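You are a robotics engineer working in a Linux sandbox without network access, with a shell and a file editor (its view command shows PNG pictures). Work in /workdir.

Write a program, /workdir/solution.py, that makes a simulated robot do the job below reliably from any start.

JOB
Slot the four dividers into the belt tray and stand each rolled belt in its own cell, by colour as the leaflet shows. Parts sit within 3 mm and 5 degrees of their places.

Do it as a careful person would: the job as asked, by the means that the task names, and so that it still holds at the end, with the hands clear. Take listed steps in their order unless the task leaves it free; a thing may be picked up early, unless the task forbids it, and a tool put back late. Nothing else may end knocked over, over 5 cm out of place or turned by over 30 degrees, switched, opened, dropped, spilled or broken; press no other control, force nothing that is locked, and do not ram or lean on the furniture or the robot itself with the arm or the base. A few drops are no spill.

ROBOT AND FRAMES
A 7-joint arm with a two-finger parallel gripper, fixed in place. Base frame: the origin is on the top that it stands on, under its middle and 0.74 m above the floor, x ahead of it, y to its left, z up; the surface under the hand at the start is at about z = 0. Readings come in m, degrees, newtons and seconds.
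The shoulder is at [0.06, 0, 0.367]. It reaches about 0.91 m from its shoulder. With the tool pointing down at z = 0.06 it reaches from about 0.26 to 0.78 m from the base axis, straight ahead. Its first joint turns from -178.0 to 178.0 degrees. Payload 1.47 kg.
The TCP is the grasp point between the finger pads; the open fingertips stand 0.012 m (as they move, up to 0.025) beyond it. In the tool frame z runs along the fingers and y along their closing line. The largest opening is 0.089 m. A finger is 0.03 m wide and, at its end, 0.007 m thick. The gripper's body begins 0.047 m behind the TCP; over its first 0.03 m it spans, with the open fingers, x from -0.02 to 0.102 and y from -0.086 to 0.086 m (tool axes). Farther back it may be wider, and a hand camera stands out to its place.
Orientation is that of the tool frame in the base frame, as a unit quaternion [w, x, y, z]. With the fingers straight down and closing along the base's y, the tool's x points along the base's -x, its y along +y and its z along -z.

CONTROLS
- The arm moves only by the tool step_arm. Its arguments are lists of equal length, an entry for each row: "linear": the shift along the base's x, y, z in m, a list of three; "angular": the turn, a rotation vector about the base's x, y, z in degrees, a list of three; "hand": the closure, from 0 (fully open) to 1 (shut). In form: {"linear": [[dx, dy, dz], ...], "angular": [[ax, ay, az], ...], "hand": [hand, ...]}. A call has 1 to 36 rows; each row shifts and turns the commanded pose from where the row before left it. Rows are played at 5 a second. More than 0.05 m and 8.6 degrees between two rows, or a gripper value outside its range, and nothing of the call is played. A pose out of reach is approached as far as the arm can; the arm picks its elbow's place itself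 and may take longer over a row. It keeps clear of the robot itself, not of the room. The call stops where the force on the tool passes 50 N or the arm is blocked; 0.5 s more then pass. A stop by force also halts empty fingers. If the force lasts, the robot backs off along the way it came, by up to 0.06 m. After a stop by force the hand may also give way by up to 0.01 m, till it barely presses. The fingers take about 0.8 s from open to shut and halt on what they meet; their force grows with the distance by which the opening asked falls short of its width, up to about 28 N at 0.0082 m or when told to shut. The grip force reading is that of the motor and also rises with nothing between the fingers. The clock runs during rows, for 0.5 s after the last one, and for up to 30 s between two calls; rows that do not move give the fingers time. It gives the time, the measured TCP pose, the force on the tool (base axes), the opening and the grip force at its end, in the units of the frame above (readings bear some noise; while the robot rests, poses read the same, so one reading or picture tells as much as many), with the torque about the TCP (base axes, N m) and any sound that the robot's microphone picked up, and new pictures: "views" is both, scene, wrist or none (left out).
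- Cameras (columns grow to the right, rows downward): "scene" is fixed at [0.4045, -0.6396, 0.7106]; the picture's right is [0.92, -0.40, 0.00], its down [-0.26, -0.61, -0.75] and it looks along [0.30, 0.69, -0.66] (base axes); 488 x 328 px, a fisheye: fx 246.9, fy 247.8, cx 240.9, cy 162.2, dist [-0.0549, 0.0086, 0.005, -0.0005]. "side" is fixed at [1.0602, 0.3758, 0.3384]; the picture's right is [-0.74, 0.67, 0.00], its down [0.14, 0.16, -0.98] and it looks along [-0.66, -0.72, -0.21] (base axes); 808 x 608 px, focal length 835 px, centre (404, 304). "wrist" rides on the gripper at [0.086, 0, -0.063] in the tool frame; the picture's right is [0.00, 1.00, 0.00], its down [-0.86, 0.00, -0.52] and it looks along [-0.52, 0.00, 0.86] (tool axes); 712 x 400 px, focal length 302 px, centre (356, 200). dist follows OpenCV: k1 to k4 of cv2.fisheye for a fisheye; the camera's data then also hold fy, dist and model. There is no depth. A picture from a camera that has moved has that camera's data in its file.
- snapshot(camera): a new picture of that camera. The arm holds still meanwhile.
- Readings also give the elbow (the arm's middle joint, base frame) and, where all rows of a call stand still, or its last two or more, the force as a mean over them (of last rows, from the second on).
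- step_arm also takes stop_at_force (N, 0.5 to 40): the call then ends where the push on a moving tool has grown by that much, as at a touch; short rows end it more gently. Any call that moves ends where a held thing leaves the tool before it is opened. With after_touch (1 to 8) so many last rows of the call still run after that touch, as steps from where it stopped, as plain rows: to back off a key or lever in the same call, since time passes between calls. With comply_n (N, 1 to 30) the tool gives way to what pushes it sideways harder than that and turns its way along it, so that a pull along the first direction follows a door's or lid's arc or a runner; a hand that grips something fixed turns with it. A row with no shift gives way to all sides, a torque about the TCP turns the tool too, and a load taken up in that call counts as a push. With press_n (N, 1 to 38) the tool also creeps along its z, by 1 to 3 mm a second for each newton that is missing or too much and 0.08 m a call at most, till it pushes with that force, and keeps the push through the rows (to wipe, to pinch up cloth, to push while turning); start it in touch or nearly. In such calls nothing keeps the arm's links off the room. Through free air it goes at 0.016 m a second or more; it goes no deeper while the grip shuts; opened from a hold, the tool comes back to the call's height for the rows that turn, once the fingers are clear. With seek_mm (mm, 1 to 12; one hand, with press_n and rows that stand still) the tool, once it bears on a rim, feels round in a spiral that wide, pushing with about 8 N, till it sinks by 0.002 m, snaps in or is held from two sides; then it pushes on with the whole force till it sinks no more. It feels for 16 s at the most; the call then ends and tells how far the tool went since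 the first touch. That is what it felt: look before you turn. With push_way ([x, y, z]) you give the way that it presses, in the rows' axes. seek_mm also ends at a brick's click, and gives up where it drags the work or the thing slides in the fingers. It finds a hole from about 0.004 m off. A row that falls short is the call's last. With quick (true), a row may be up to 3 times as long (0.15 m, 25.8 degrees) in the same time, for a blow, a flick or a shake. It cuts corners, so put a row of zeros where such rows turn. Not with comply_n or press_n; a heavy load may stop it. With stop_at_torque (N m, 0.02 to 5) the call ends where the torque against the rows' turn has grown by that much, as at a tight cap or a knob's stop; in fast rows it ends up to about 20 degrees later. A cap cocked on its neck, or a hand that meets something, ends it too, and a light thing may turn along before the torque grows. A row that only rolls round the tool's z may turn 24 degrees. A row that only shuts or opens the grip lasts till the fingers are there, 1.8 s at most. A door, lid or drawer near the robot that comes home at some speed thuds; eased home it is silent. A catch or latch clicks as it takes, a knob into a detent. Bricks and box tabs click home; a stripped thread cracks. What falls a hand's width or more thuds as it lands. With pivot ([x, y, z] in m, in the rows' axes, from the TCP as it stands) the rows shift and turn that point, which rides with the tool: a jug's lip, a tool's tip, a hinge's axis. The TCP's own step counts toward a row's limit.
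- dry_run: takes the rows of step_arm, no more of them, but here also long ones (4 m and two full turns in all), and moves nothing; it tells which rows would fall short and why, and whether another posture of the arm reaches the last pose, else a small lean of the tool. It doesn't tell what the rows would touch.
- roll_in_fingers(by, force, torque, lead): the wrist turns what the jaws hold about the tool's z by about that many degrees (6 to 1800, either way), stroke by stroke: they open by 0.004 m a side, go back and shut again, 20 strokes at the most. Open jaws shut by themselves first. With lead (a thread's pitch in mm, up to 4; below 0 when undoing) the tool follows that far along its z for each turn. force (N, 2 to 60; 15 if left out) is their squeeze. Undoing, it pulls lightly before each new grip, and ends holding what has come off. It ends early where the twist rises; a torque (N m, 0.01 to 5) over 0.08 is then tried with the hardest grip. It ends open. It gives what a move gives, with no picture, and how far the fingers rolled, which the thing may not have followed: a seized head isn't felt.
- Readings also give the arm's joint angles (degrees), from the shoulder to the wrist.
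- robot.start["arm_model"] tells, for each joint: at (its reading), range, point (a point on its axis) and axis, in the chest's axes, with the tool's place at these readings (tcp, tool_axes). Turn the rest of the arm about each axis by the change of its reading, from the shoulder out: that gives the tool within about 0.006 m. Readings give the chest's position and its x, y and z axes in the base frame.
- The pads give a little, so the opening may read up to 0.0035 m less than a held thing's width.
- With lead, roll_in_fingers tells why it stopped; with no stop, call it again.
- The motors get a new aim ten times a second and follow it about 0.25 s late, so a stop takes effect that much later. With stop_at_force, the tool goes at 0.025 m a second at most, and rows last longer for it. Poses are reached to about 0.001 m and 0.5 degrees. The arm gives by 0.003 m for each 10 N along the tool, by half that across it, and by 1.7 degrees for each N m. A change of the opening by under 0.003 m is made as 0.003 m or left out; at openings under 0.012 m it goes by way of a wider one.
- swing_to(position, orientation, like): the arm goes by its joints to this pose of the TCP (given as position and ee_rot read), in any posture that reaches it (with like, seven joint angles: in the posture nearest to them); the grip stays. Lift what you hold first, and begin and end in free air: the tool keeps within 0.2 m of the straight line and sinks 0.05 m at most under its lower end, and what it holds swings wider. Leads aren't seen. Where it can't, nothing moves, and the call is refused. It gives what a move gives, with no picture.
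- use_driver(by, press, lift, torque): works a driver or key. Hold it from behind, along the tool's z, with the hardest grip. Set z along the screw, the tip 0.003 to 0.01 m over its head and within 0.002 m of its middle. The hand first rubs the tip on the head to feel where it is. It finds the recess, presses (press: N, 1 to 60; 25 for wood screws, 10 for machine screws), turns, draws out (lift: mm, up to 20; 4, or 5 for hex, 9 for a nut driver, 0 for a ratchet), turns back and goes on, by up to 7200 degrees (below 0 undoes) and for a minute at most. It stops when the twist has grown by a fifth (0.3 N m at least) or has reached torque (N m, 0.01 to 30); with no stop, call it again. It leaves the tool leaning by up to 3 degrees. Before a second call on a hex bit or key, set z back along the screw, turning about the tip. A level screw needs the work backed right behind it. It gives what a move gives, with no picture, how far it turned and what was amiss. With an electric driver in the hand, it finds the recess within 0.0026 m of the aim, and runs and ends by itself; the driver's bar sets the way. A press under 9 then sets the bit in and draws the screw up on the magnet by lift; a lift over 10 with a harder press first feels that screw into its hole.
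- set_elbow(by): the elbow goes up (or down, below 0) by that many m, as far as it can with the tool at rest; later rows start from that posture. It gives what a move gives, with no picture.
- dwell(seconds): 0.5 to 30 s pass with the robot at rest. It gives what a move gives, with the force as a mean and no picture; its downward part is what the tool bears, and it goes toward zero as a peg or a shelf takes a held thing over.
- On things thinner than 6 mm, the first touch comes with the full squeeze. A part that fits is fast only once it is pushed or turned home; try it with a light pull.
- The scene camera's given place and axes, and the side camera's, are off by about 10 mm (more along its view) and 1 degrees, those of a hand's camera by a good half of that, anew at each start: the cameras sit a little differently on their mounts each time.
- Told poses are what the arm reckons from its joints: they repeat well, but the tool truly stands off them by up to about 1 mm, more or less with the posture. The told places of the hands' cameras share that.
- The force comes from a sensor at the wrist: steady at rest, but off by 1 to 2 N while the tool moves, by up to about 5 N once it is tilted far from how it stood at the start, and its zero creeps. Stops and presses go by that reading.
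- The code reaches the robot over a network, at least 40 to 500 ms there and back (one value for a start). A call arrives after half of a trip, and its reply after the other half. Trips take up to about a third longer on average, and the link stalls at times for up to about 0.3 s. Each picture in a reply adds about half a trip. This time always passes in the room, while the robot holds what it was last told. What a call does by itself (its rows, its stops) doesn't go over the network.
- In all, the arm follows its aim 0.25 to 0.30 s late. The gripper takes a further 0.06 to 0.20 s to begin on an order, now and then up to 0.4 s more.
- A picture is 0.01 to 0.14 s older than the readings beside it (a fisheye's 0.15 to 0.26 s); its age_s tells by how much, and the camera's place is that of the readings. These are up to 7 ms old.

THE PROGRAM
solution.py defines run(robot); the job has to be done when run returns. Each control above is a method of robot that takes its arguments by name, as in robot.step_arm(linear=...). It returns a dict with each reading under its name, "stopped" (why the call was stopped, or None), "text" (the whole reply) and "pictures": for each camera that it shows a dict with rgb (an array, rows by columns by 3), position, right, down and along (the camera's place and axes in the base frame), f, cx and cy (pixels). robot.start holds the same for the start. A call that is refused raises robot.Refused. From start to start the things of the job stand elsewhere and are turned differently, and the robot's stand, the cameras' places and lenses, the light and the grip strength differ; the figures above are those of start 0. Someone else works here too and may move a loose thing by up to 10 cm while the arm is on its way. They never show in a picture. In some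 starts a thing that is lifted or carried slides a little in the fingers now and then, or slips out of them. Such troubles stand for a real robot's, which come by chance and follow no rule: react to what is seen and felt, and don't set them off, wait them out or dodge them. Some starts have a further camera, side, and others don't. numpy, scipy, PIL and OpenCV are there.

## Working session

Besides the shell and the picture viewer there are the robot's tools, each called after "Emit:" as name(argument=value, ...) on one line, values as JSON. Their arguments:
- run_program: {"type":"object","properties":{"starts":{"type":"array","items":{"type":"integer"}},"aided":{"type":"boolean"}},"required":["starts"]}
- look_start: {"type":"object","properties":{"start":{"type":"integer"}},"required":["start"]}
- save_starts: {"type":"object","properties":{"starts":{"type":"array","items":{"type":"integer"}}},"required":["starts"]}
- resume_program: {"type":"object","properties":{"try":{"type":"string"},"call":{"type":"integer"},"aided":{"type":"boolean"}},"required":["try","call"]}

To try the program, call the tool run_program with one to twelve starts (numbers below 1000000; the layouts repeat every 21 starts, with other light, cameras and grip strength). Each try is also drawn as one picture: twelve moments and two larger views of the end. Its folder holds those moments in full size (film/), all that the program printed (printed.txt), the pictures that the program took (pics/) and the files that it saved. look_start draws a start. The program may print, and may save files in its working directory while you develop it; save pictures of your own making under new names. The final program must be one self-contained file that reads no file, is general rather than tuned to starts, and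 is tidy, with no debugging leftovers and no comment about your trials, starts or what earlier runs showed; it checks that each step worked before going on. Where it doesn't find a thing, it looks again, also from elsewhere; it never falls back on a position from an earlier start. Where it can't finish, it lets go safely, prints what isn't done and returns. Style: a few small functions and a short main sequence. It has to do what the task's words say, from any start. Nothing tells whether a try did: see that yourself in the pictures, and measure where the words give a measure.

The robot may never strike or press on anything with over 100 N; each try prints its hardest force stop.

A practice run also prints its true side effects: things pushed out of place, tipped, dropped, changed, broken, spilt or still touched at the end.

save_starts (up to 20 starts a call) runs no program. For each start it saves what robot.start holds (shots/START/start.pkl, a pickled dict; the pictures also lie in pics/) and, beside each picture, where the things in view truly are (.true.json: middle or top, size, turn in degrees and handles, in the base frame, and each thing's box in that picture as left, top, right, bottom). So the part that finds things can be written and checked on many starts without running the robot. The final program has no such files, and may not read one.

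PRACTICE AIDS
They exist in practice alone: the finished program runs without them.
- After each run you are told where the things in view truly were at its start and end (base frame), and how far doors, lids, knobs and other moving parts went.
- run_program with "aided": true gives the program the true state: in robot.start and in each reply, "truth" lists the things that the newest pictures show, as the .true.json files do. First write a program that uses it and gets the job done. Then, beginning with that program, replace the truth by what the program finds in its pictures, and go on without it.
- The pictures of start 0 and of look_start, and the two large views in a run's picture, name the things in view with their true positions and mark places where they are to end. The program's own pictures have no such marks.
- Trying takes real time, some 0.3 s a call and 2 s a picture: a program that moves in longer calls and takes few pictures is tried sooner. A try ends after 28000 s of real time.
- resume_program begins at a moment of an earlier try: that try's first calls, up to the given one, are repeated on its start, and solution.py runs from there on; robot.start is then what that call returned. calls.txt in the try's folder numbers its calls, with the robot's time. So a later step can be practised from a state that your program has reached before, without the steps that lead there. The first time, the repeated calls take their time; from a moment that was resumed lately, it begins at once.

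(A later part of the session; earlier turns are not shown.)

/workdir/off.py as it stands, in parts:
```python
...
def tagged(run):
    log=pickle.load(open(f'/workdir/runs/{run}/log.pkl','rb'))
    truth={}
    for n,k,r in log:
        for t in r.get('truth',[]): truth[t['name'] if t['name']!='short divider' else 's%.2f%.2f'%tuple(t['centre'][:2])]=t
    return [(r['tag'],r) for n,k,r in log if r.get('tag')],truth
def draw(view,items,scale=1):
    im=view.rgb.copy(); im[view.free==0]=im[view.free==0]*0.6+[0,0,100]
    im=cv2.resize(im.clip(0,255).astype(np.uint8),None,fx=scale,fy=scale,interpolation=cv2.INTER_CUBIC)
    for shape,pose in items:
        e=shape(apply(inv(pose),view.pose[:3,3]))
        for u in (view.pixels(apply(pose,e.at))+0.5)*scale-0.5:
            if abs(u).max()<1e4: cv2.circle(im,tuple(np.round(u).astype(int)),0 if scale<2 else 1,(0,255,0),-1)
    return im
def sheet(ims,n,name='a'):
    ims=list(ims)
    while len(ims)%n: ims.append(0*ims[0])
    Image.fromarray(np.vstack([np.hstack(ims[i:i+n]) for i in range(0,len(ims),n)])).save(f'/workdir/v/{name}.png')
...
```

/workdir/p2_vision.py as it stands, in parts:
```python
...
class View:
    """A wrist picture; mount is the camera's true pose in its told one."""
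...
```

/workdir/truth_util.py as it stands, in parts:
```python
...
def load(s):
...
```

```bash
cd /workdir && ls -la && cat p1_geom.py
```

```text
total 144
drwxr-xr-x  8 agent agent  4096 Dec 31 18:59 .
drwxr-xr-x 22 root  root   4096 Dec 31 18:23 ..
drwxr-xr-x  2 agent agent  4096 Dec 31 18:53 __pycache__
-rw-r--r--  1 agent agent  3539 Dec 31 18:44 cal0.py
-rw-r--r--  1 agent agent  1584 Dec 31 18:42 dev.py
-rw-r--r--  1 agent agent  1628 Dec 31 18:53 geo.py
-rw-r--r--  1 agent agent  1094 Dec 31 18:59 mounts.pkl
-rw-r--r--  1 agent agent  1271 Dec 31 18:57 off.py
-rw-r--r--  1 agent agent  3461 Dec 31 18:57 p1_geom.py
-rw-r--r--  1 agent agent 17316 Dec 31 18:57 p2_vision.py
drwxr-xr-x  2 agent agent  4096 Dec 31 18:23 pics
-rw-r--r--  1 agent agent   436 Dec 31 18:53 rec.py
-rw-r--r--  1 agent agent  1505 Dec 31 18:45 rect0.py
-rw-r--r--  1 agent agent   799 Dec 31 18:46 rect1.py
-rw-r--r--  1 agent agent  1230 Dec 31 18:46 rect2.py
-rw-r--r--  1 agent agent  1228 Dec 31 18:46 rect3.py
drwxr-xr-x 12 agent agent  4096 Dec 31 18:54 runs
drwxr-xr-x 42 agent agent  4096 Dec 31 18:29 shots
-rw-r--r--  1 agent agent  2115 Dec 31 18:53 solution.py
drwxr-xr-x  3 agent agent  4096 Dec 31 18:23 start0
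-rw-r--r--  1 agent agent 28596 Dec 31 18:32 summary.txt
-rw-r--r--  1 agent agent  1434 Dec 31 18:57 t1.py
-rw-r--r--  1 agent agent   377 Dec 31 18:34 truth_util.py
drwxr-xr-x  2 agent agent  4096 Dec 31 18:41 v
-rw-r--r--  1 agent agent   256 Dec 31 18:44 x0.npy
"""Slot the dividers into the belt tray and stand the belt rolls in it as the leaflet shows.

Poses are 4x4 matrices in the base frame; lengths are in metres and angles in degrees.
The tray's and the board's frames lie on the table, x along them and y toward the leaflet.
A divider's or roll's frame lies in the middle of its top face.
"""
from collections import namedtuple
from itertools import product

import cv2
import numpy as np
from scipy.optimize import linear_sum_assignment
from scipy.spatial.transform import Rotation

MM = 0.001
X, Y, Z = np.eye(3)

# The kit.
BOARD_HALF, BOARD_TOP = np.array([0.340, 0.145]), 0.011
TRAY_HALF, TRAY_WALL, TRAY_FLOOR, TRAY_TOP = np.array([0.144, 0.075]), 0.009, 0.017, 0.045
PITCH, GROOVE = 0.069, 0.0068
LONG, SHORT, THICK, TALL = 0.277, 0.139, 0.006, 0.028
ROLL_RADIUS, ROLL_TALL, BUCKLE_AT = 0.0235, 0.035, -26
LEAFLET_LEAN, LEAFLET_TOP = 30, 0.265
HUES = {"purple": (0.33, -0.55), "brown": (0.42, 0.17), "red": (0.75, 0.0), "yellow": (0.25, 0.60),
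        "white": (0.0, 0.03), "green": (-0.55, 0.33), "blue": (-0.27, -0.42)}

# The robot.
SHOULDER = np.array([0.06, 0.0, 0.367])
WIDEST = 0.0888
CAMERA_AT, CAMERA_AXIS = np.array([0.086, 0.0, -0.064]), np.array([-0.517, 0.0, 0.856])


# ---------------------------------------------------------------- geometry

def frame(shift=(0, 0, 0), turn=(0, 0, 0)):
    pose = np.eye(4)
    pose[:3, :3] = Rotation.from_rotvec(turn, degrees=True).as_matrix()
    pose[:3, 3] = shift
    return pose


def flat(x=0, y=0, z=0, yaw=0):
    return frame((x, y, z), (0, 0, yaw))


def inv(pose):
    return np.linalg.inv(pose)


def apply(pose, points):
    return np.asarray(points) @ pose[:3, :3].T + pose[:3, 3]


def turn_of(pose):
    return Rotation.from_matrix(pose[:3, :3]).as_rotvec(degrees=True)


def yaw_of(pose):
    return np.degrees(np.arctan2(pose[1, 0] - pose[0, 1], pose[0, 0] + pose[1, 1]))


def tilt_of(pose):
    return np.degrees(np.arccos(np.clip(pose[2, 2], -1, 1)))


def wrap(angle):
    return (angle + 180) % 360 - 180


def gap(a, b):
    """Distance and angle between two poses."""
    return np.linalg.norm(a[:3, 3] - b[:3, 3]), np.linalg.norm(turn_of(inv(a) @ b))


def raised(pose, by):
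    return flat(z=by) @ pose


def corners(low, high):
    return np.array(list(product(*zip(low, high))))


FLIP = frame(turn=(180, 0, 0))


def hand_pose(point, yaw, tilt=0):
    """Fingers down with the camera's side toward yaw; tilt raises the camera's side."""
    return flat(*point, yaw) @ frame(turn=(0, -tilt, 0)) @ FLIP


def camera_on(point, yaw, distance, tilt=0):
    """The hand pose that has the point in the middle of the wrist picture."""
    return hand_pose(point, yaw, tilt) @ frame(-CAMERA_AT - distance * CAMERA_AXIS)


def fingertip(width):
    """How far the fingertips stand beyond the TCP at this opening."""
    return np.interp(width, (0.018, 0.035, 0.047, 0.058, 0.071, WIDEST),
                     (0.025, 0.0244, 0.0231, 0.0213, 0.0183, 0.012))


def finger_boxes(width):
    """Corners of the pads, the fingers behind them and their knuckles, in the tool frame."""
    tip, inner = fingertip(width), width / 2
    return [corners((-half, side * inner, tip - back), (half, side * (inner + thick), tip - front))
            for side in (-1, 1)
            for half, thick, front, back in ((0.015, 0.007, 0, 0.018), (0.015, 0.013, 0.018, 0.036),
                                             (0.017, 0.027, 0.036, 0.060))]
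```

```bash
cd /workdir && cat p2_vision.py
```

```text
# ---------------------------------------------------------------- pictures

class View:
    """A wrist picture; mount is the camera's true pose in its told one."""

    def __init__(self, reply, mount):
        picture = reply["pictures"]["wrist"]
        self.rgb = np.asarray(picture["rgb"], np.float32)
        self.focal, self.centre = picture["f"], np.array([picture["cx"], picture["cy"]]) - 0.5
        self.told = frame(picture["position"])
        axes = np.column_stack([picture[name] for name in ("right", "down", "along")])
        self.told[:3, :3] = Rotation.from_matrix(axes).as_matrix()
        self.tool, self.width = told_pose(reply), reply["gripper_width"]
        self.remount(mount)

    def remount(self, mount):
        self.pose = self.told @ mount
        self.free = np.ones(self.rgb.shape[:2], np.uint8)
        for box in finger_boxes(self.width):
            self.cover(apply(self.tool, box))

    def cover(self, points):
        """Leave out what lies behind the convex body with these corners."""
        if apply(inv(self.pose), points)[:, 2].min() > 0.005:
            hull = cv2.convexHull(self.pixels(points).round().astype(np.int32))
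            cv2.fillConvexPoly(self.free, hull, 0)
            cv2.polylines(self.free, [hull], True, 0, 7)

    def pixels(self, points):
        seen = apply(inv(self.pose), points)
        return self.focal * seen[..., :2] / np.maximum(seen[..., 2:], 1e-3) + self.centre

    def colours(self, pixels):
        """Colours at a 2-D array of pixels, and which of these are in view."""
        pixels = pixels.astype(np.float32)
        return (cv2.remap(self.rgb, pixels, None, cv2.INTER_LINEAR, borderMode=cv2.BORDER_REPLICATE),
                cv2.remap(self.free, pixels, None, cv2.INTER_NEAREST) > 0)

    def plan(self, plane, half, step):
        """The picture laid onto the plane's x and y: colours, which are in view, and their places."""
        xs, ys = (np.arange(-round(h / step), round(h / step) + 1) * step for h in half)
        places = np.stack(np.broadcast_arrays(xs[None], ys[:, None], 0.0), -1).astype(np.float32)
        return *self.colours(self.pixels(apply(plane, places))), places


def told_pose(reply):
    w, *vector = reply["ee_rot"]
    return frame(reply["position"], Rotation.from_quat([*vector, w]).as_rotvec(degrees=True))


# ---------------------------------------------------------------- fitting known shapes to edges

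# Points on a shape's edges, the edges' directions, the ways off the shape across them,
# and the colour direction in which the shape stands out there (zero if unknown).
Edges = namedtuple("Edges", "at along off tint")
Fit = namedtuple("Fit", "pose quality")
BROWN, WOOD, DARK, ANY = np.array([(1, -0.6, -0.6), (1, 0.3, -0.9), (-1, -1, -1), (0, 0, 0)], float)


def line(start, end, off, tint, step):
    start, end = np.asarray(start, float), np.asarray(end, float)
    count = max(2, round(np.linalg.norm(end - start) / step))
    at = start + (np.arange(count)[:, None] + 0.5) / count * (end - start)
    return Edges(at, *(np.tile(v, (count, 1)) for v in (end - start, off, tint)))


def joined(parts):
    return Edges(*(np.concatenate(field) for field in zip(*parts)))


def rectangle_sides(half):
    """Outward normal, direction, distance from the middle and half length of each side."""
    return [(sign * normal, along, half[i], half[1 - i])
            for i, (normal, along) in enumerate(((X, Y), (Y, X))) for sign in (-1, 1)]


def board_edges(eye):
    return joined(line(n * (d - 0.005) - t * h + Z * BOARD_TOP, n * (d - 0.005) + t * h + Z * BOARD_TOP,
                       n, DARK, 0.01) for n, t, d, h in rectangle_sides(BOARD_HALF))


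def tray_edges(eye):
    parts = []
    for n, t, d, h in rectangle_sides(TRAY_HALF):
        if eye @ n < d:
            parts.append(line(n * d - t * h + Z * TRAY_TOP, n * d + t * h + Z * TRAY_TOP, n, BROWN, 0.006))
        inside = eye @ n < d - TRAY_WALL
        face = n * (d - TRAY_WALL)
        rim = face + Z * (TRAY_FLOOR + 0.5 * MM if inside else TRAY_TOP)
        for middle in np.arange(PITCH / 2 - h + 0.006, h, PITCH):
            ends = [t * (middle + side * (PITCH - GROOVE) / 2) for side in (-1, 1)]
            parts.append(line(rim + ends[0] + t * 0.004, rim + ends[1] - t * 0.004, -n, BROWN, 0.006))
            for side, end in zip((-1, 1), ends):
                if abs(end @ t) < h - 0.02:
                    top = face + end + Z * TRAY_TOP
                    parts.append(line(top + n * 0.5 * MM, top + n * 3.5 * MM, side * t, ANY, MM))
                    if inside and side * (eye - top) @ t < 0:
                        parts.append(line(top - Z * 0.002, top - Z * 0.024, side * t, ANY, 0.004))
    return joined(parts)


def divider_edges(length):
    notches = (-PITCH, 0, PITCH) if length == LONG else ()
    stops = [-length / 2] + [n + side * 0.004 for n in notches for side in (-1, 1)] + [length / 2]

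    def edges(eye):
        parts = []
        for side in (-1, 1):
            face = Y * side * THICK / 2
            parts += [line(face + X * a, face + X * b, side * Y, WOOD, 0.004)
                      for a, b in zip(stops[::2], stops[1::2])]
            if side * eye[1] > 0.03:
                parts.append(line(face + (-length / 2, 0, MM - TALL), face + (length / 2, 0, MM - TALL),
                                  -Z, WOOD, 0.008))
            ends = [(stop, 0) for stop in stops[(side + 1) // 2::2]]
            if side * eye[0] > length / 2 + 0.01:
                ends.append((side * length / 2, MM - TALL))
            parts += [line((x, -0.002, z), (x, 0.002, z), -Z if z else side * X, WOOD, 0.5 * MM) for x, z in ends]
        return joined(parts)
    return edges


def arc(angles, radii, z, outward, tint=ANY):
    ray = np.column_stack([np.cos(np.radians(angles)), np.sin(np.radians(angles)), 0 * angles])
    return Edges(ray * np.reshape(radii, (-1, 1)) + Z * z, np.cross(Z, ray), outward * ray,
                 np.tile(tint, (len(ray), 1)))


def spiral(angles):
    """Radius of the roll's outer turn, from the belt's end round to it again."""
    return 0.0218 + 0.0035 * (angles % 360) / 360


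def roll_flanks(eye, radius):
    """The two outlines of the roll's side and the near part of its foot."""
    facing = np.degrees(np.arctan2(eye[1], eye[0]))
    half = np.degrees(np.arccos(min(1, ROLL_RADIUS / np.hypot(*eye[:2]))))
    if half < 45:
        return []
    angles = facing + np.linspace(-half, half, 15)
    foot = arc(angles, radius(angles), MM - ROLL_TALL, 1)
    return [foot] + [line(foot.at[i] + Z * 0.003, foot.at[i] + Z * 0.030, foot.off[i], ANY, 0.003) for i in (0, -1)]


def plain_roll_edges(eye):
    angles = np.arange(0, 360, 8.0)
    return joined([arc(angles, ROLL_RADIUS, 0, 1), arc(angles[::2], 0.007, 0, -1, -DARK)]
                  + roll_flanks(eye, lambda a: ROLL_RADIUS))


def roll_edges(eye):
    outer, inner, buckle = np.arange(8, 304, 5.0), np.arange(-135, 205, 10.0), np.arange(-48, 2, 4.0)
    notch, far = (flat(yaw=angle)[:3, :2].T for angle in (213, -52))
    return joined([arc(outer, spiral(outer), 0, 1), arc(inner, 0.0066 + 0.0035 * inner / 360, 0, -1, -DARK),
                   arc(buckle, 0.0272, 0, 1),
                   line(X * 0.0224, X * 0.0247, Y, ANY, 0.4 * MM),
                   line(notch[0] * 0.0057, notch[0] * 0.008, -notch[1], -DARK, 0.6 * MM),
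                   line(far[0] * 0.0257, far[0] * 0.0268, -far[1], ANY, 0.4 * MM)]
                  + roll_flanks(eye, lambda a: np.where(abs(wrap(a - BUCKLE_AT)) < 27, 0.0272, spiral(a))))


def match_edges(view, shape, pose, reach):
    """For the shape's points in view: the points, the picture's edges near them, their normals and strengths."""
    edges = shape(apply(inv(pose), view.pose[:3, 3]))
    at = view.pixels(apply(pose, edges.at))
    along, off = (view.pixels(apply(pose, edges.at + 1e-4 * way)) - at for way in (edges.along, edges.off))
    along /= np.linalg.norm(along, axis=1, keepdims=True) + 1e-12
    normal = along[:, ::-1] * (1, -1)
    normal *= np.sign((normal * off).sum(1, keepdims=True))
    steps = np.arange(-reach - 1.5, reach + 1.6, 0.5)
    strips = [view.colours(at[:, None] + steps[:, None] * normal[:, None] + k * along[:, None]) for k in (-1, 0, 1)]
    profile, shown = np.mean([colours for colours, _ in strips], 0), strips[1][1].all(1)
    drop = profile[:, :-4] + profile[:, 1:-3] - profile[:, 3:-1] - profile[:, 4:]
    strength = np.linalg.norm(drop, axis=2) / (profile.mean((1, 2))[:, None] + 40)
    strength *= np.where((drop * edges.tint[:, None]).sum(2) < 0, 0.15, 1)
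    before, peak, after = strength[:, :-2], strength[:, 1:-1], strength[:, 2:]
    steps = steps[3:-3]
    merit = np.sqrt(peak) * (peak >= before) * (peak >= after) * np.exp(-0.7 * (steps / reach) ** 2)
    best = np.arange(len(at)), merit.argmax(1)
    shift = steps[best[1]] + 0.25 * np.clip((after - before)[best] / ((2 * peak - before - after)[best] + 1e-9), -1, 1)
    weight = (merit[best] > 0) * np.minimum(peak[best] / 0.3, 1)
    return edges.at[shown], (at + shift[:, None] * normal)[shown], normal[shown], weight[shown]


def fit(views, shape, pose, spread, reaches, mount_spread=None):
    """Move the shape onto the edges seen in the views.

    spread is how far the pose may be off along (mm) and about (degrees) its own axes, and reaches are the
    search widths in pixels. With mount_spread the views' common camera mount is fitted, too.
    """
    scale = np.concatenate([spread, mount_spread or [0] * 6]) * np.tile([MM] * 3 + [1] * 3, 2)
    mount, free = inv(views[0].told) @ views[0].pose, np.flatnonzero(scale)

    def moved(amounts):
        change = np.zeros(12)
        change[free] = amounts * scale[free]
        if mount_spread:
            for view in views:
                view.pose = view.told @ mount @ frame(change[6:9], change[9:])
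        return pose @ frame(change[:3], change[3:6])

    def misses(amounts):
        placed = moved(amounts)
        return np.concatenate([((view.pixels(apply(placed, at)) - found) * normal).sum(1)
                               for view, (at, found, normal, _) in zip(views, matches)])

    amounts, unit = np.zeros(len(free)), np.eye(len(free))
    for reach in reaches:
        matches = [match_edges(view, shape, moved(amounts), reach) for view in views]
        strength = np.concatenate([match[3] for match in matches])
        if len(strength) < 20:
            return Fit(pose, 0.0)
        miss = misses(amounts)
        slopes = np.column_stack([(misses(amounts + 0.01 * way) - miss) / 0.01 for way in unit])
        step = np.zeros(len(free))
        for softness in (0.6, 0.4, 0.3, 0.25):
            weight = 0.5 * strength / (1 + ((miss + slopes @ step) / (softness * reach)) ** 2) ** 2
            step = -np.linalg.solve(slopes.T * weight @ slopes + unit, slopes.T * weight @ miss + amounts)
        amounts += step
    agreement = np.exp(-(misses(amounts) / (0.5 * reaches[-1])) ** 2)
    return Fit(moved(amounts), float(np.mean(strength * agreement)))


def best_of(fits):
    return max(fits, key=lambda found: found.quality, default=Fit(None, 0.0))


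# ---------------------------------------------------------------- searching pictures

MAT, TABLE, WALNUT, FELT, BEECH = (70, 73, 76), (175, 168, 145), (105, 68, 52), (180, 168, 135), (215, 185, 135)


def tones(rgb):
    """Lightness, redness and yellowness, on which exposure and colour cast act as mere offsets."""
    mix = np.array([(0.3, 0.4, 0.3), (2.5, -2.5, 0), (0, 1.5, -1.5)], np.float32)
    return np.log(np.asarray(rgb, np.float32) + 12) @ mix.T


def peaks(score, least, count):
    rows, columns = np.nonzero((score >= cv2.dilate(score, np.ones((9, 9)))) & (score > least))
    order = np.argsort(-score[rows, columns])[:count]
    return list(zip(rows[order], columns[order]))


def search(view, planes, half, step, bands, count=1):
    """The best places, on any of the planes, for nested rectangles given as (half size, colour or None)."""
    size = np.round(np.array(bands[0][0]) / step).astype(int)
    xs, ys = np.meshgrid(*(abs(np.arange(-n, n + 1)) * step for n in size))
    pattern, used = np.zeros(xs.shape + (3,), np.float32), np.zeros(xs.shape, np.float32)
    for (half_x, half_y), colour in bands:
        inside = (xs <= half_x + step / 4) & (ys <= half_y + step / 4)
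        pattern[inside], used[inside] = tones(colour or MAT), colour is not None
    pattern = (pattern - pattern[used > 0].mean(0)) * used[..., None]
    pattern /= np.sqrt((pattern ** 2).sum() * used.sum())
    found = []
    for plane in planes:
        rgb, shown, places = view.plan(plane, half, step)
        if shown.any():
            image = (tones(rgb) - tones(rgb[shown]).mean(0)) * shown[..., None]
            match = sum(cv2.filter2D(image[..., i], -1, pattern[..., i]) for i in range(3))
            mean, square = (cv2.filter2D(v, -1, used / used.sum()) for v in (image, (image ** 2).sum(2)))
            score = match / np.sqrt(np.maximum(square - (mean ** 2).sum(2), 0) + 0.02)
            found += [Fit(plane @ frame(places[at]), score[at]) for at in peaks(score, 0.3, count)]
    distinct = []
    for candidate in sorted(found, key=lambda f: -f.quality):
        if all(gap(candidate.pose, other.pose)[0] > 0.015 for other in distinct):
            distinct.append(candidate)
    return distinct[:count]


def level_planes(view, z, turn):
    """Level planes, turned in steps through half a turn, about the spot that the camera looks at."""
    eye, axis = view.pose[:3, 3], view.pose[:3, 2]
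    spot = eye + axis * (z - eye[2]) / axis[2]
    return [flat(*spot, yaw) for yaw in np.arange(0, 180, turn)]


def on_table(pose):
    return flat(*pose[:2, 3], 0, yaw_of(pose))


def search_tray(view):
    bands = [(TRAY_HALF + 0.024, MAT), (TRAY_HALF + 0.006, None), (TRAY_HALF, WALNUT),
             (TRAY_HALF - 0.011, None), (TRAY_HALF - 0.022, FELT)]
    return best_of(fit([view], tray_edges, on_table(found.pose), (8, 8, 6, 0, 0, 3), (8, 5, 3, 2))
                   for found in search(view, level_planes(view, TRAY_TOP, 5), (0.6, 0.6), 0.005, bands, 3))


def search_board(view):
    bands = [(BOARD_HALF + 0.02, TABLE), (BOARD_HALF - 0.005, MAT), (BOARD_HALF - 0.025, None)]
    return best_of(fit([view], board_edges, on_table(found.pose), (8, 8, 0, 0, 0, 3), (10, 6, 3, 2))
                   for found in search(view, level_planes(view, BOARD_TOP, 4), (0.6, 0.6), 0.005, bands, 2))


def search_standing_dividers(view, length):
    half = np.array([length, THICK]) / 2
    bands = [(half + (0.010, 0.006), (90, 80, 65)), (half, BEECH)]
    planes = level_planes(view, BOARD_TOP + TALL, 0.4 / length)
    return [fit([view], divider_edges(length), found.pose, (4, 3, 4, 0, 0, 2), (4, 3, 2))
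            for found in search(view, planes, (0.44, 0.44), 0.002, bands, 8)]


def search_rolls(view):
    """Upright guesses for everything that looks like a ring of a roll's size."""
    step = 0.0015
    plane = level_planes(view, BOARD_TOP + ROLL_TALL, 180)[0]
    rgb, shown, places = view.plan(plane, (0.55, 0.55), step)
    image = cv2.GaussianBlur(np.log(rgb + 25), (0, 0), 0.7)
    dx, dy = (cv2.Sobel(image, -1, *order) / 8 for order in ((1, 0), (0, 1)))
    xx, xy, yy = ((a * b).sum(2) for a, b in ((dx, dx), (dx, dy), (dy, dy)))
    xx, xy, yy = (v * shown / (xx + yy + 0.07 ** 2) for v in (xx, xy, yy))
    xs, ys = np.meshgrid(*[np.arange(-20, 21, dtype=np.float32) * step] * 2)
    radii = np.hypot(xs, ys) + 1e-9

    def ring(radius, width):
        weight = np.exp(-((radii - radius) / width) ** 2)
        return weight / weight.sum()

    rims = (ring(0.007, 0.0015) + ring(ROLL_RADIUS, 0.002)) / radii ** 2
    score = sum(cv2.filter2D(v, -1, k) for v, k in (
        (xx, rims * (xs ** 2 - ys ** 2)), (yy, rims * (ys ** 2 - xs ** 2)), (xy, 4 * rims * xs * ys),
        (xx + yy, -ring(0.015, 0.003))))
    return [Fit(plane @ frame(places[at]), score[at]) for at in peaks(score, 0.3, 12)]


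def ring_colour(view, pose, radii=(0.011, 0.0145, 0.018)):
    angles = np.arange(0, 360, 12.0)
    colours, shown = view.colours(view.pixels(apply(pose, [arc(angles, r, 0, 1).at for r in radii])))
    return np.median(colours[shown] if shown.any() else colours.reshape(-1, 3), 0)


def colour_misfits(colour, white):
    """How unlike each belt colour this one is; sheen may have paled it."""
    red, green, blue = colour / white
    hue = np.array([red - green, green - blue]) / max(red, green, blue)
    return np.array([min(np.linalg.norm(hue - k * np.array(known)) + 0.1 * (1 - k) for k in np.linspace(0.4, 1, 7))
                     for known in HUES.values()])


def fit_roll(view, guess, known_turn=False):
    """The whole pose of the roll near the guess, which may lean and, unless known, have any turn."""
    if not known_turn:
        leans = [frame()] + [frame(turn=22 * np.array([np.cos(a), np.sin(a), 0])) for a in np.arange(6) * np.pi / 3]
        plain = best_of(fit([view], plain_roll_edges, guess @ lean, (5, 5, 4, 6, 6, 0), (12, 8, 5, 4))
                        for lean in leans)
        guess = best_of(fit([view], roll_edges, plain.pose @ flat(yaw=yaw), (2, 2, 2, 3, 3, 6), (5, 3, 2))
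                        for yaw in range(0, 360, 15)).pose
    return fit([view], roll_edges, guess, (3, 3, 3, 4, 4, 6), (7, 5, 3, 2, 2))
```

```bash
cd /workdir && cat geo.py off.py t1.py rec.py solution.py; nproc; free -g
```

```text
import numpy as np
from scipy.spatial.transform import Rotation
MM=0.001
SHOULDER=np.array([0.06,0,0.367])
def frame(xyz=(0,0,0),turn=(0,0,0)):
    pose=np.eye(4); pose[:3,:3]=Rotation.from_rotvec(turn,degrees=True).as_matrix(); pose[:3,3]=xyz; return pose
def flat(x,y,z,yaw): return frame((x,y,z),(0,0,yaw))
def inv(p): return np.linalg.inv(p)
def apply(p,pts): return np.asarray(pts)@p[:3,:3].T+p[:3,3]
def wrap(a): return (a+180)%360-180
def turn_of(p): return Rotation.from_matrix(p[:3,:3]).as_rotvec(degrees=True)
def bearing(p): return np.degrees(np.arctan2(p[1,3]-SHOULDER[1],p[0,3]-SHOULDER[0]))
FLIP=frame(turn=(180,0,0))
def hand_pose(xyz,yaw,tilt=0): return flat(*xyz,yaw)@frame(turn=(0,-tilt,0))@FLIP
def split(p):
    R=(p@FLIP)[:3,:3]; yaw=np.degrees(np.arctan2(R[1,0]-R[0,1],R[0,0]+R[1,1]))
    return yaw,turn_of(p@FLIP@flat(0,0,0,-yaw))
def route(a,b):
    (y0,l0),(y1,l1)=split(a),split(b)
    turn=wrap(y1-bearing(b))-wrap(y0-bearing(a))+wrap(bearing(b)-bearing(a))
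    n=int(max(np.linalg.norm(b[:3,3]-a[:3,3])/0.04,(abs(turn)+np.linalg.norm(l1-l0))/8))+1
    return [frame(a[:3,3]+t*(b[:3,3]-a[:3,3]),l0+t*(l1-l0))@flat(0,0,0,y0+t*turn)@FLIP for t in np.arange(1,n+1)/n]
def rows(a,poses):
    ch=[a]+poses
    return [(q[:3,3]-p[:3,3]).tolist() for p,q in zip(ch,ch[1:])],[turn_of(q@inv(p)).tolist() for p,q in zip(ch,ch[1:])]
def rpose(r):
    w,*v=r['ee_rot']; p=frame(r['position']); p[:3,:3]=Rotation.from_quat([*v,w]).as_matrix(); return p
CAM=np.array([0.086,0,-0.064]); AXIS=np.array([-0.517,0,0.856])
def aim(point,yaw,dist,tilt=0):
    p=hand_pose(point,yaw,tilt); return p@frame(-CAM-dist*AXIS)
import pickle,sys,time
exec(open('/workdir/p1_geom.py').read()+open('/workdir/p2_vision.py').read())
from PIL import Image
np.set_printoptions(suppress=True,precision=2,linewidth=200)
def tagged(run):
    log=pickle.load(open(f'/workdir/runs/{run}/log.pkl','rb'))
    truth={}
    for n,k,r in log:
        for t in r.get('truth',[]): truth[t['name'] if t['name']!='short divider' else 's%.2f%.2f'%tuple(t['centre'][:2])]=t
    return [(r['tag'],r) for n,k,r in log if r.get('tag')],truth
def draw(view,items,scale=1):
    im=view.rgb.copy(); im[view.free==0]=im[view.free==0]*0.6+[0,0,100]
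    im=cv2.resize(im.clip(0,255).astype(np.uint8),None,fx=scale,fy=scale,interpolation=cv2.INTER_CUBIC)
    for shape,pose in items:
        e=shape(apply(inv(pose),view.pose[:3,3]))
        for u in (view.pixels(apply(pose,e.at))+0.5)*scale-0.5:
            if abs(u).max()<1e4: cv2.circle(im,tuple(np.round(u).astype(int)),0 if scale<2 else 1,(0,255,0),-1)
    return im
def sheet(ims,n,name='a'):
    ims=list(ims)
    while len(ims)%n: ims.append(0*ims[0])
    Image.fromarray(np.vstack([np.hstack(ims[i:i+n]) for i in range(0,len(ims),n)])).save(f'/workdir/v/{name}.png')
def err(pose,t):
    return np.r_[(pose[:2,3]-t['centre'][:2])*1000,wrap(2*(yaw_of(pose)-t['yaw']))/2]
from off import *
M={}
for s in (2,3,4,7,8,9):
    R,truth=tagged(f'007_start{s}'); D=dict(R[::-1])
    t=time.time(); f=search_tray(View(D['survey'],frame())); print(s,'survey',round(f.quality,2),err(f.pose,truth['belt tray']),round(time.time()-t,2))
    f=search_tray(View(D['over'],frame())); print('   over',round(f.quality,2),err(f.pose,truth['belt tray']))
    vs=[]; mount=frame(); tray=on_table(f.pose)
    for k in ('over','cal0','cal1','cal2'):
        vs.append(View(D[k],mount))
        g=fit(vs,tray_edges,tray,(8,8,0,0,0,1),(14,9,5,3,2),(5,5,5,.6,.6,.6)); mount=inv(vs[0].told)@vs[0].pose; tray=g.pose
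    print('   cal',round(g.quality,2),err(tray,truth['belt tray']),mount[:3,3]*1000,turn_of(mount),[ (inv(tray)@fit([v],tray_edges,tray,(2,2,2,0,0,.5),(3,2,2)).pose)[:3,3]*1000 for v in vs])
    M[s]=mount
    v=View(D['over'],mount); t=time.time(); b=search_board(v); print('   board',round(b.quality,2),err(b.pose,truth['belt board']),round(time.time()-t,2))
    for L in (LONG,SHORT):
        t=time.time(); fs=search_standing_dividers(v,L); T=flat(*truth['belt tray']['centre'][:2],0,truth['belt tray']['yaw'])
        print('   div',round(time.time()-t,1),[(round(f.quality,2),*(apply(inv(T),f.pose[:3,3])*1000).round().astype(int).tolist()) for f in fs[:6]])
    t=time.time(); fs=search_rolls(v); print('   rolls',round(time.time()-t,1),np.array([f.quality for f in fs]))
pickle.dump(M,open('mounts.pkl','wb'))
import pickle, time
class Recorder:
    """Wraps the robot and keeps every call and reply."""
    def __init__(s, robot):
        s._r=robot; s.start=robot.start; s.Refused=robot.Refused; s.log=[('start',{},robot.start)]
    def __getattr__(s,name):
        f=getattr(s._r,name)
        def call(**k):
            r=f(**k); s.log.append((name,k,r)); return r
        return call
    def save(s): pickle.dump(s.log,open('log.pkl','wb'))
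import sys; sys.path.insert(0,'/workdir')
from geo import *
from rec import Recorder
def run(robot):
    r=Recorder(robot); st={'cmd':rpose(robot.start)}; tags=[]
    truth={}
    def note(rep):
        for t in rep.get('truth',[]): truth[t['name'] if t['name']!='short divider' else 's%.2f%.2f'%tuple(t['centre'][:2])]=t
    note(robot.start)
    def go(goal,tag=None):
        ps=route(st['cmd'],goal)+[goal]
        while ps:
            part,ps=ps[:36],ps[36:]
            l,a=rows(st['cmd'],part)
            rep=r.step_arm(linear=l,angular=a,hand=[0]*len(l),views='wrist' if tag and not ps else 'none'); st['cmd']=part[-1]
            if rep['stopped'] or 'short' in rep['text']: st['cmd']=rpose(rep); print('  !!',rep['text'].split('\n')[-1]); 
        note(rep); rep['tag']=tag
        print(tag,rep['time_s'],np.round((rpose(rep)-goal)[:3,3]*1000,1),rep['joint angles'])
    p=st['cmd'].copy(); p[2,3]=0.40; go(p)
    az=bearing(p); a=np.radians(az)
    g=hand_pose([0.06+0.45*np.cos(a),0.45*np.sin(a),0.40],az,25)
    q=Rotation.from_matrix(g[:3,:3]).as_quat()
    rep=r.swing_to(position=g[:3,3].tolist(),orientation=[q[3],*q[:3]],like=[az,0,0,110,0,80,0]); print(rep['text'].replace('\n',' | ')); st['cmd']=g
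    go(g,'survey')
    L=truth['long divider']; T=flat(*L['centre'][:2],0,L['yaw'])@frame((0,-0.14,0)); y=L['yaw']+90
    go(aim(apply(T,[0,-0.04,0.04]),y,0.38,31),'over')
    go(aim(apply(T,[0,0,0.04]),y,0.22,0),'cal0')
    go(aim(apply(T,[-0.03,0,0.04]),y+90,0.24,0),'cal1')
    go(aim(apply(T,[0,0,0.04]),y+180,0.22,0),'cal2')
    go(aim(apply(T,[0.135,0.212,0.055]),y+180,0.25,0),'leaf')
    for n in ('red','white','purple'):
        c=truth[n+' belt roll']['centre']; go(aim(np.array(c)+[0,0,0.017],bearing(frame(c))+20,0.165),n)
    go(aim(apply(T,[0,0.14,0.039]),y+90,0.18),'long')
    go(aim(apply(T,[-0.19,0.09,0.039]),y+180,0.17),'short')
    for n,dy in (('blue',0),('blue',-70),('brown',10)):
        c=truth[n+' belt roll']['centre']; go(aim(np.array(c)+[0,0,0.017],bearing(frame(c))+dy,0.165,15*(n=='brown')),n)
    go(aim(apply(T,[0,-0.04,0.04]),y,0.38,31),'over')
    r.save()
2
               total        used        free      shared  buff/cache   available
Mem:               3           0           3           0           0           3
Swap:              0           0           0
```

```bash
cd /workdir && cat > t2.py <<'E'
from off import *
M=pickle.load(open('mounts.pkl','rb'))
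ims=[]
for s in (2,4,8,9):
    R,truth=tagged(f'007_start{s}'); D=dict(R[::-1])
    v=View(D['over'],M[s]); ims.append(draw(v,[]))
sheet(ims,2)
R,truth=tagged('007_start4')
for k,t in truth.items(): print(k,{a:b for a,b in t.items() if a!='name'})
E
python3 t2.py; ls runs runs/007_start4
```

```text
long divider {'centre': [0.395, 0.42, 0.025], 'size': [0.277, 0.006, 0.028], 'yaw': -90.0, 'tilt': 0, 'foot_top_z': [0.011, 0.039]}
s0.340.61 {'centre': [0.345, 0.61, 0.025], 'size': [0.139, 0.006, 0.028], 'yaw': 0.0, 'tilt': 0, 'foot_top_z': [0.011, 0.039]}
s0.340.66 {'centre': [0.345, 0.66, 0.025], 'size': [0.139, 0.006, 0.028], 'yaw': 0.0, 'tilt': 0, 'foot_top_z': [0.011, 0.039]}
s0.340.71 {'centre': [0.345, 0.71, 0.025], 'size': [0.139, 0.006, 0.028], 'yaw': 0.0, 'tilt': 0, 'foot_top_z': [0.011, 0.039]}
purple belt roll {'centre': [0.306, 0.216, 0.029], 'size': [0.051, 0.047, 0.035], 'yaw': 132.0, 'tilt': 0, 'foot_top_z': [0.011, 0.046]}
brown belt roll {'centre': [0.2, 0.729, 0.029], 'size': [0.051, 0.047, 0.035], 'yaw': -179.0, 'tilt': 0, 'foot_top_z': [0.011, 0.046]}
red belt roll {'centre': [0.39, 0.237, 0.029], 'size': [0.051, 0.047, 0.035], 'yaw': 97.0, 'tilt': 0, 'foot_top_z': [0.011, 0.046]}
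yellow belt roll {'centre': [0.198, 0.181, 0.029], 'size': [0.051, 0.047, 0.035], 'yaw': -173.0, 'tilt': 0, 'foot_top_z': [0.011, 0.046]}
blue belt roll {'centre': [0.136, 0.616, 0.026], 'size': [0.051, 0.047, 0.035], 'yaw': 28.0, 'tilt': 24, 'foot_top_z': [-0.003, 0.056]}
green belt roll {'centre': [0.288, 0.129, 0.029], 'size': [0.051, 0.047, 0.035], 'yaw': -130.0, 'tilt': 0, 'foot_top_z': [0.011, 0.046]}
white belt roll {'centre': [0.378, 0.135, 0.029], 'size': [0.051, 0.047, 0.035], 'yaw': -168.0, 'tilt': 0, 'foot_top_z': [0.011, 0.046]}
belt tray {'centre': [0.255, 0.42, 0.028], 'size': [0.288, 0.15, 0.034], 'yaw': -90.0, 'tilt': 0, 'foot_top_z': [0.011, 0.045]}
belt board {'centre': [0.29, 0.42, 0.01], 'size': [0.68, 0.29, 0.02], 'yaw': -90.0, 'tilt': 0, 'foot_top_z': [0.0, 0.02]}
leaflet {'centre': [0.543, 0.416, 0.133], 'size': [0.42, 0.193, 0.265], 'yaw': -92.0, 'tilt': 0, 'foot_top_z': [0.0, 0.265]}
runs:
003_start1
004_start1
005_start1
006_start1
007_start2
007_start3
007_start4
007_start7
007_start8
007_start9

runs/007_start4:
calls.txt
film
film.png
log.pkl
pics
printed.txt
solution.py
```

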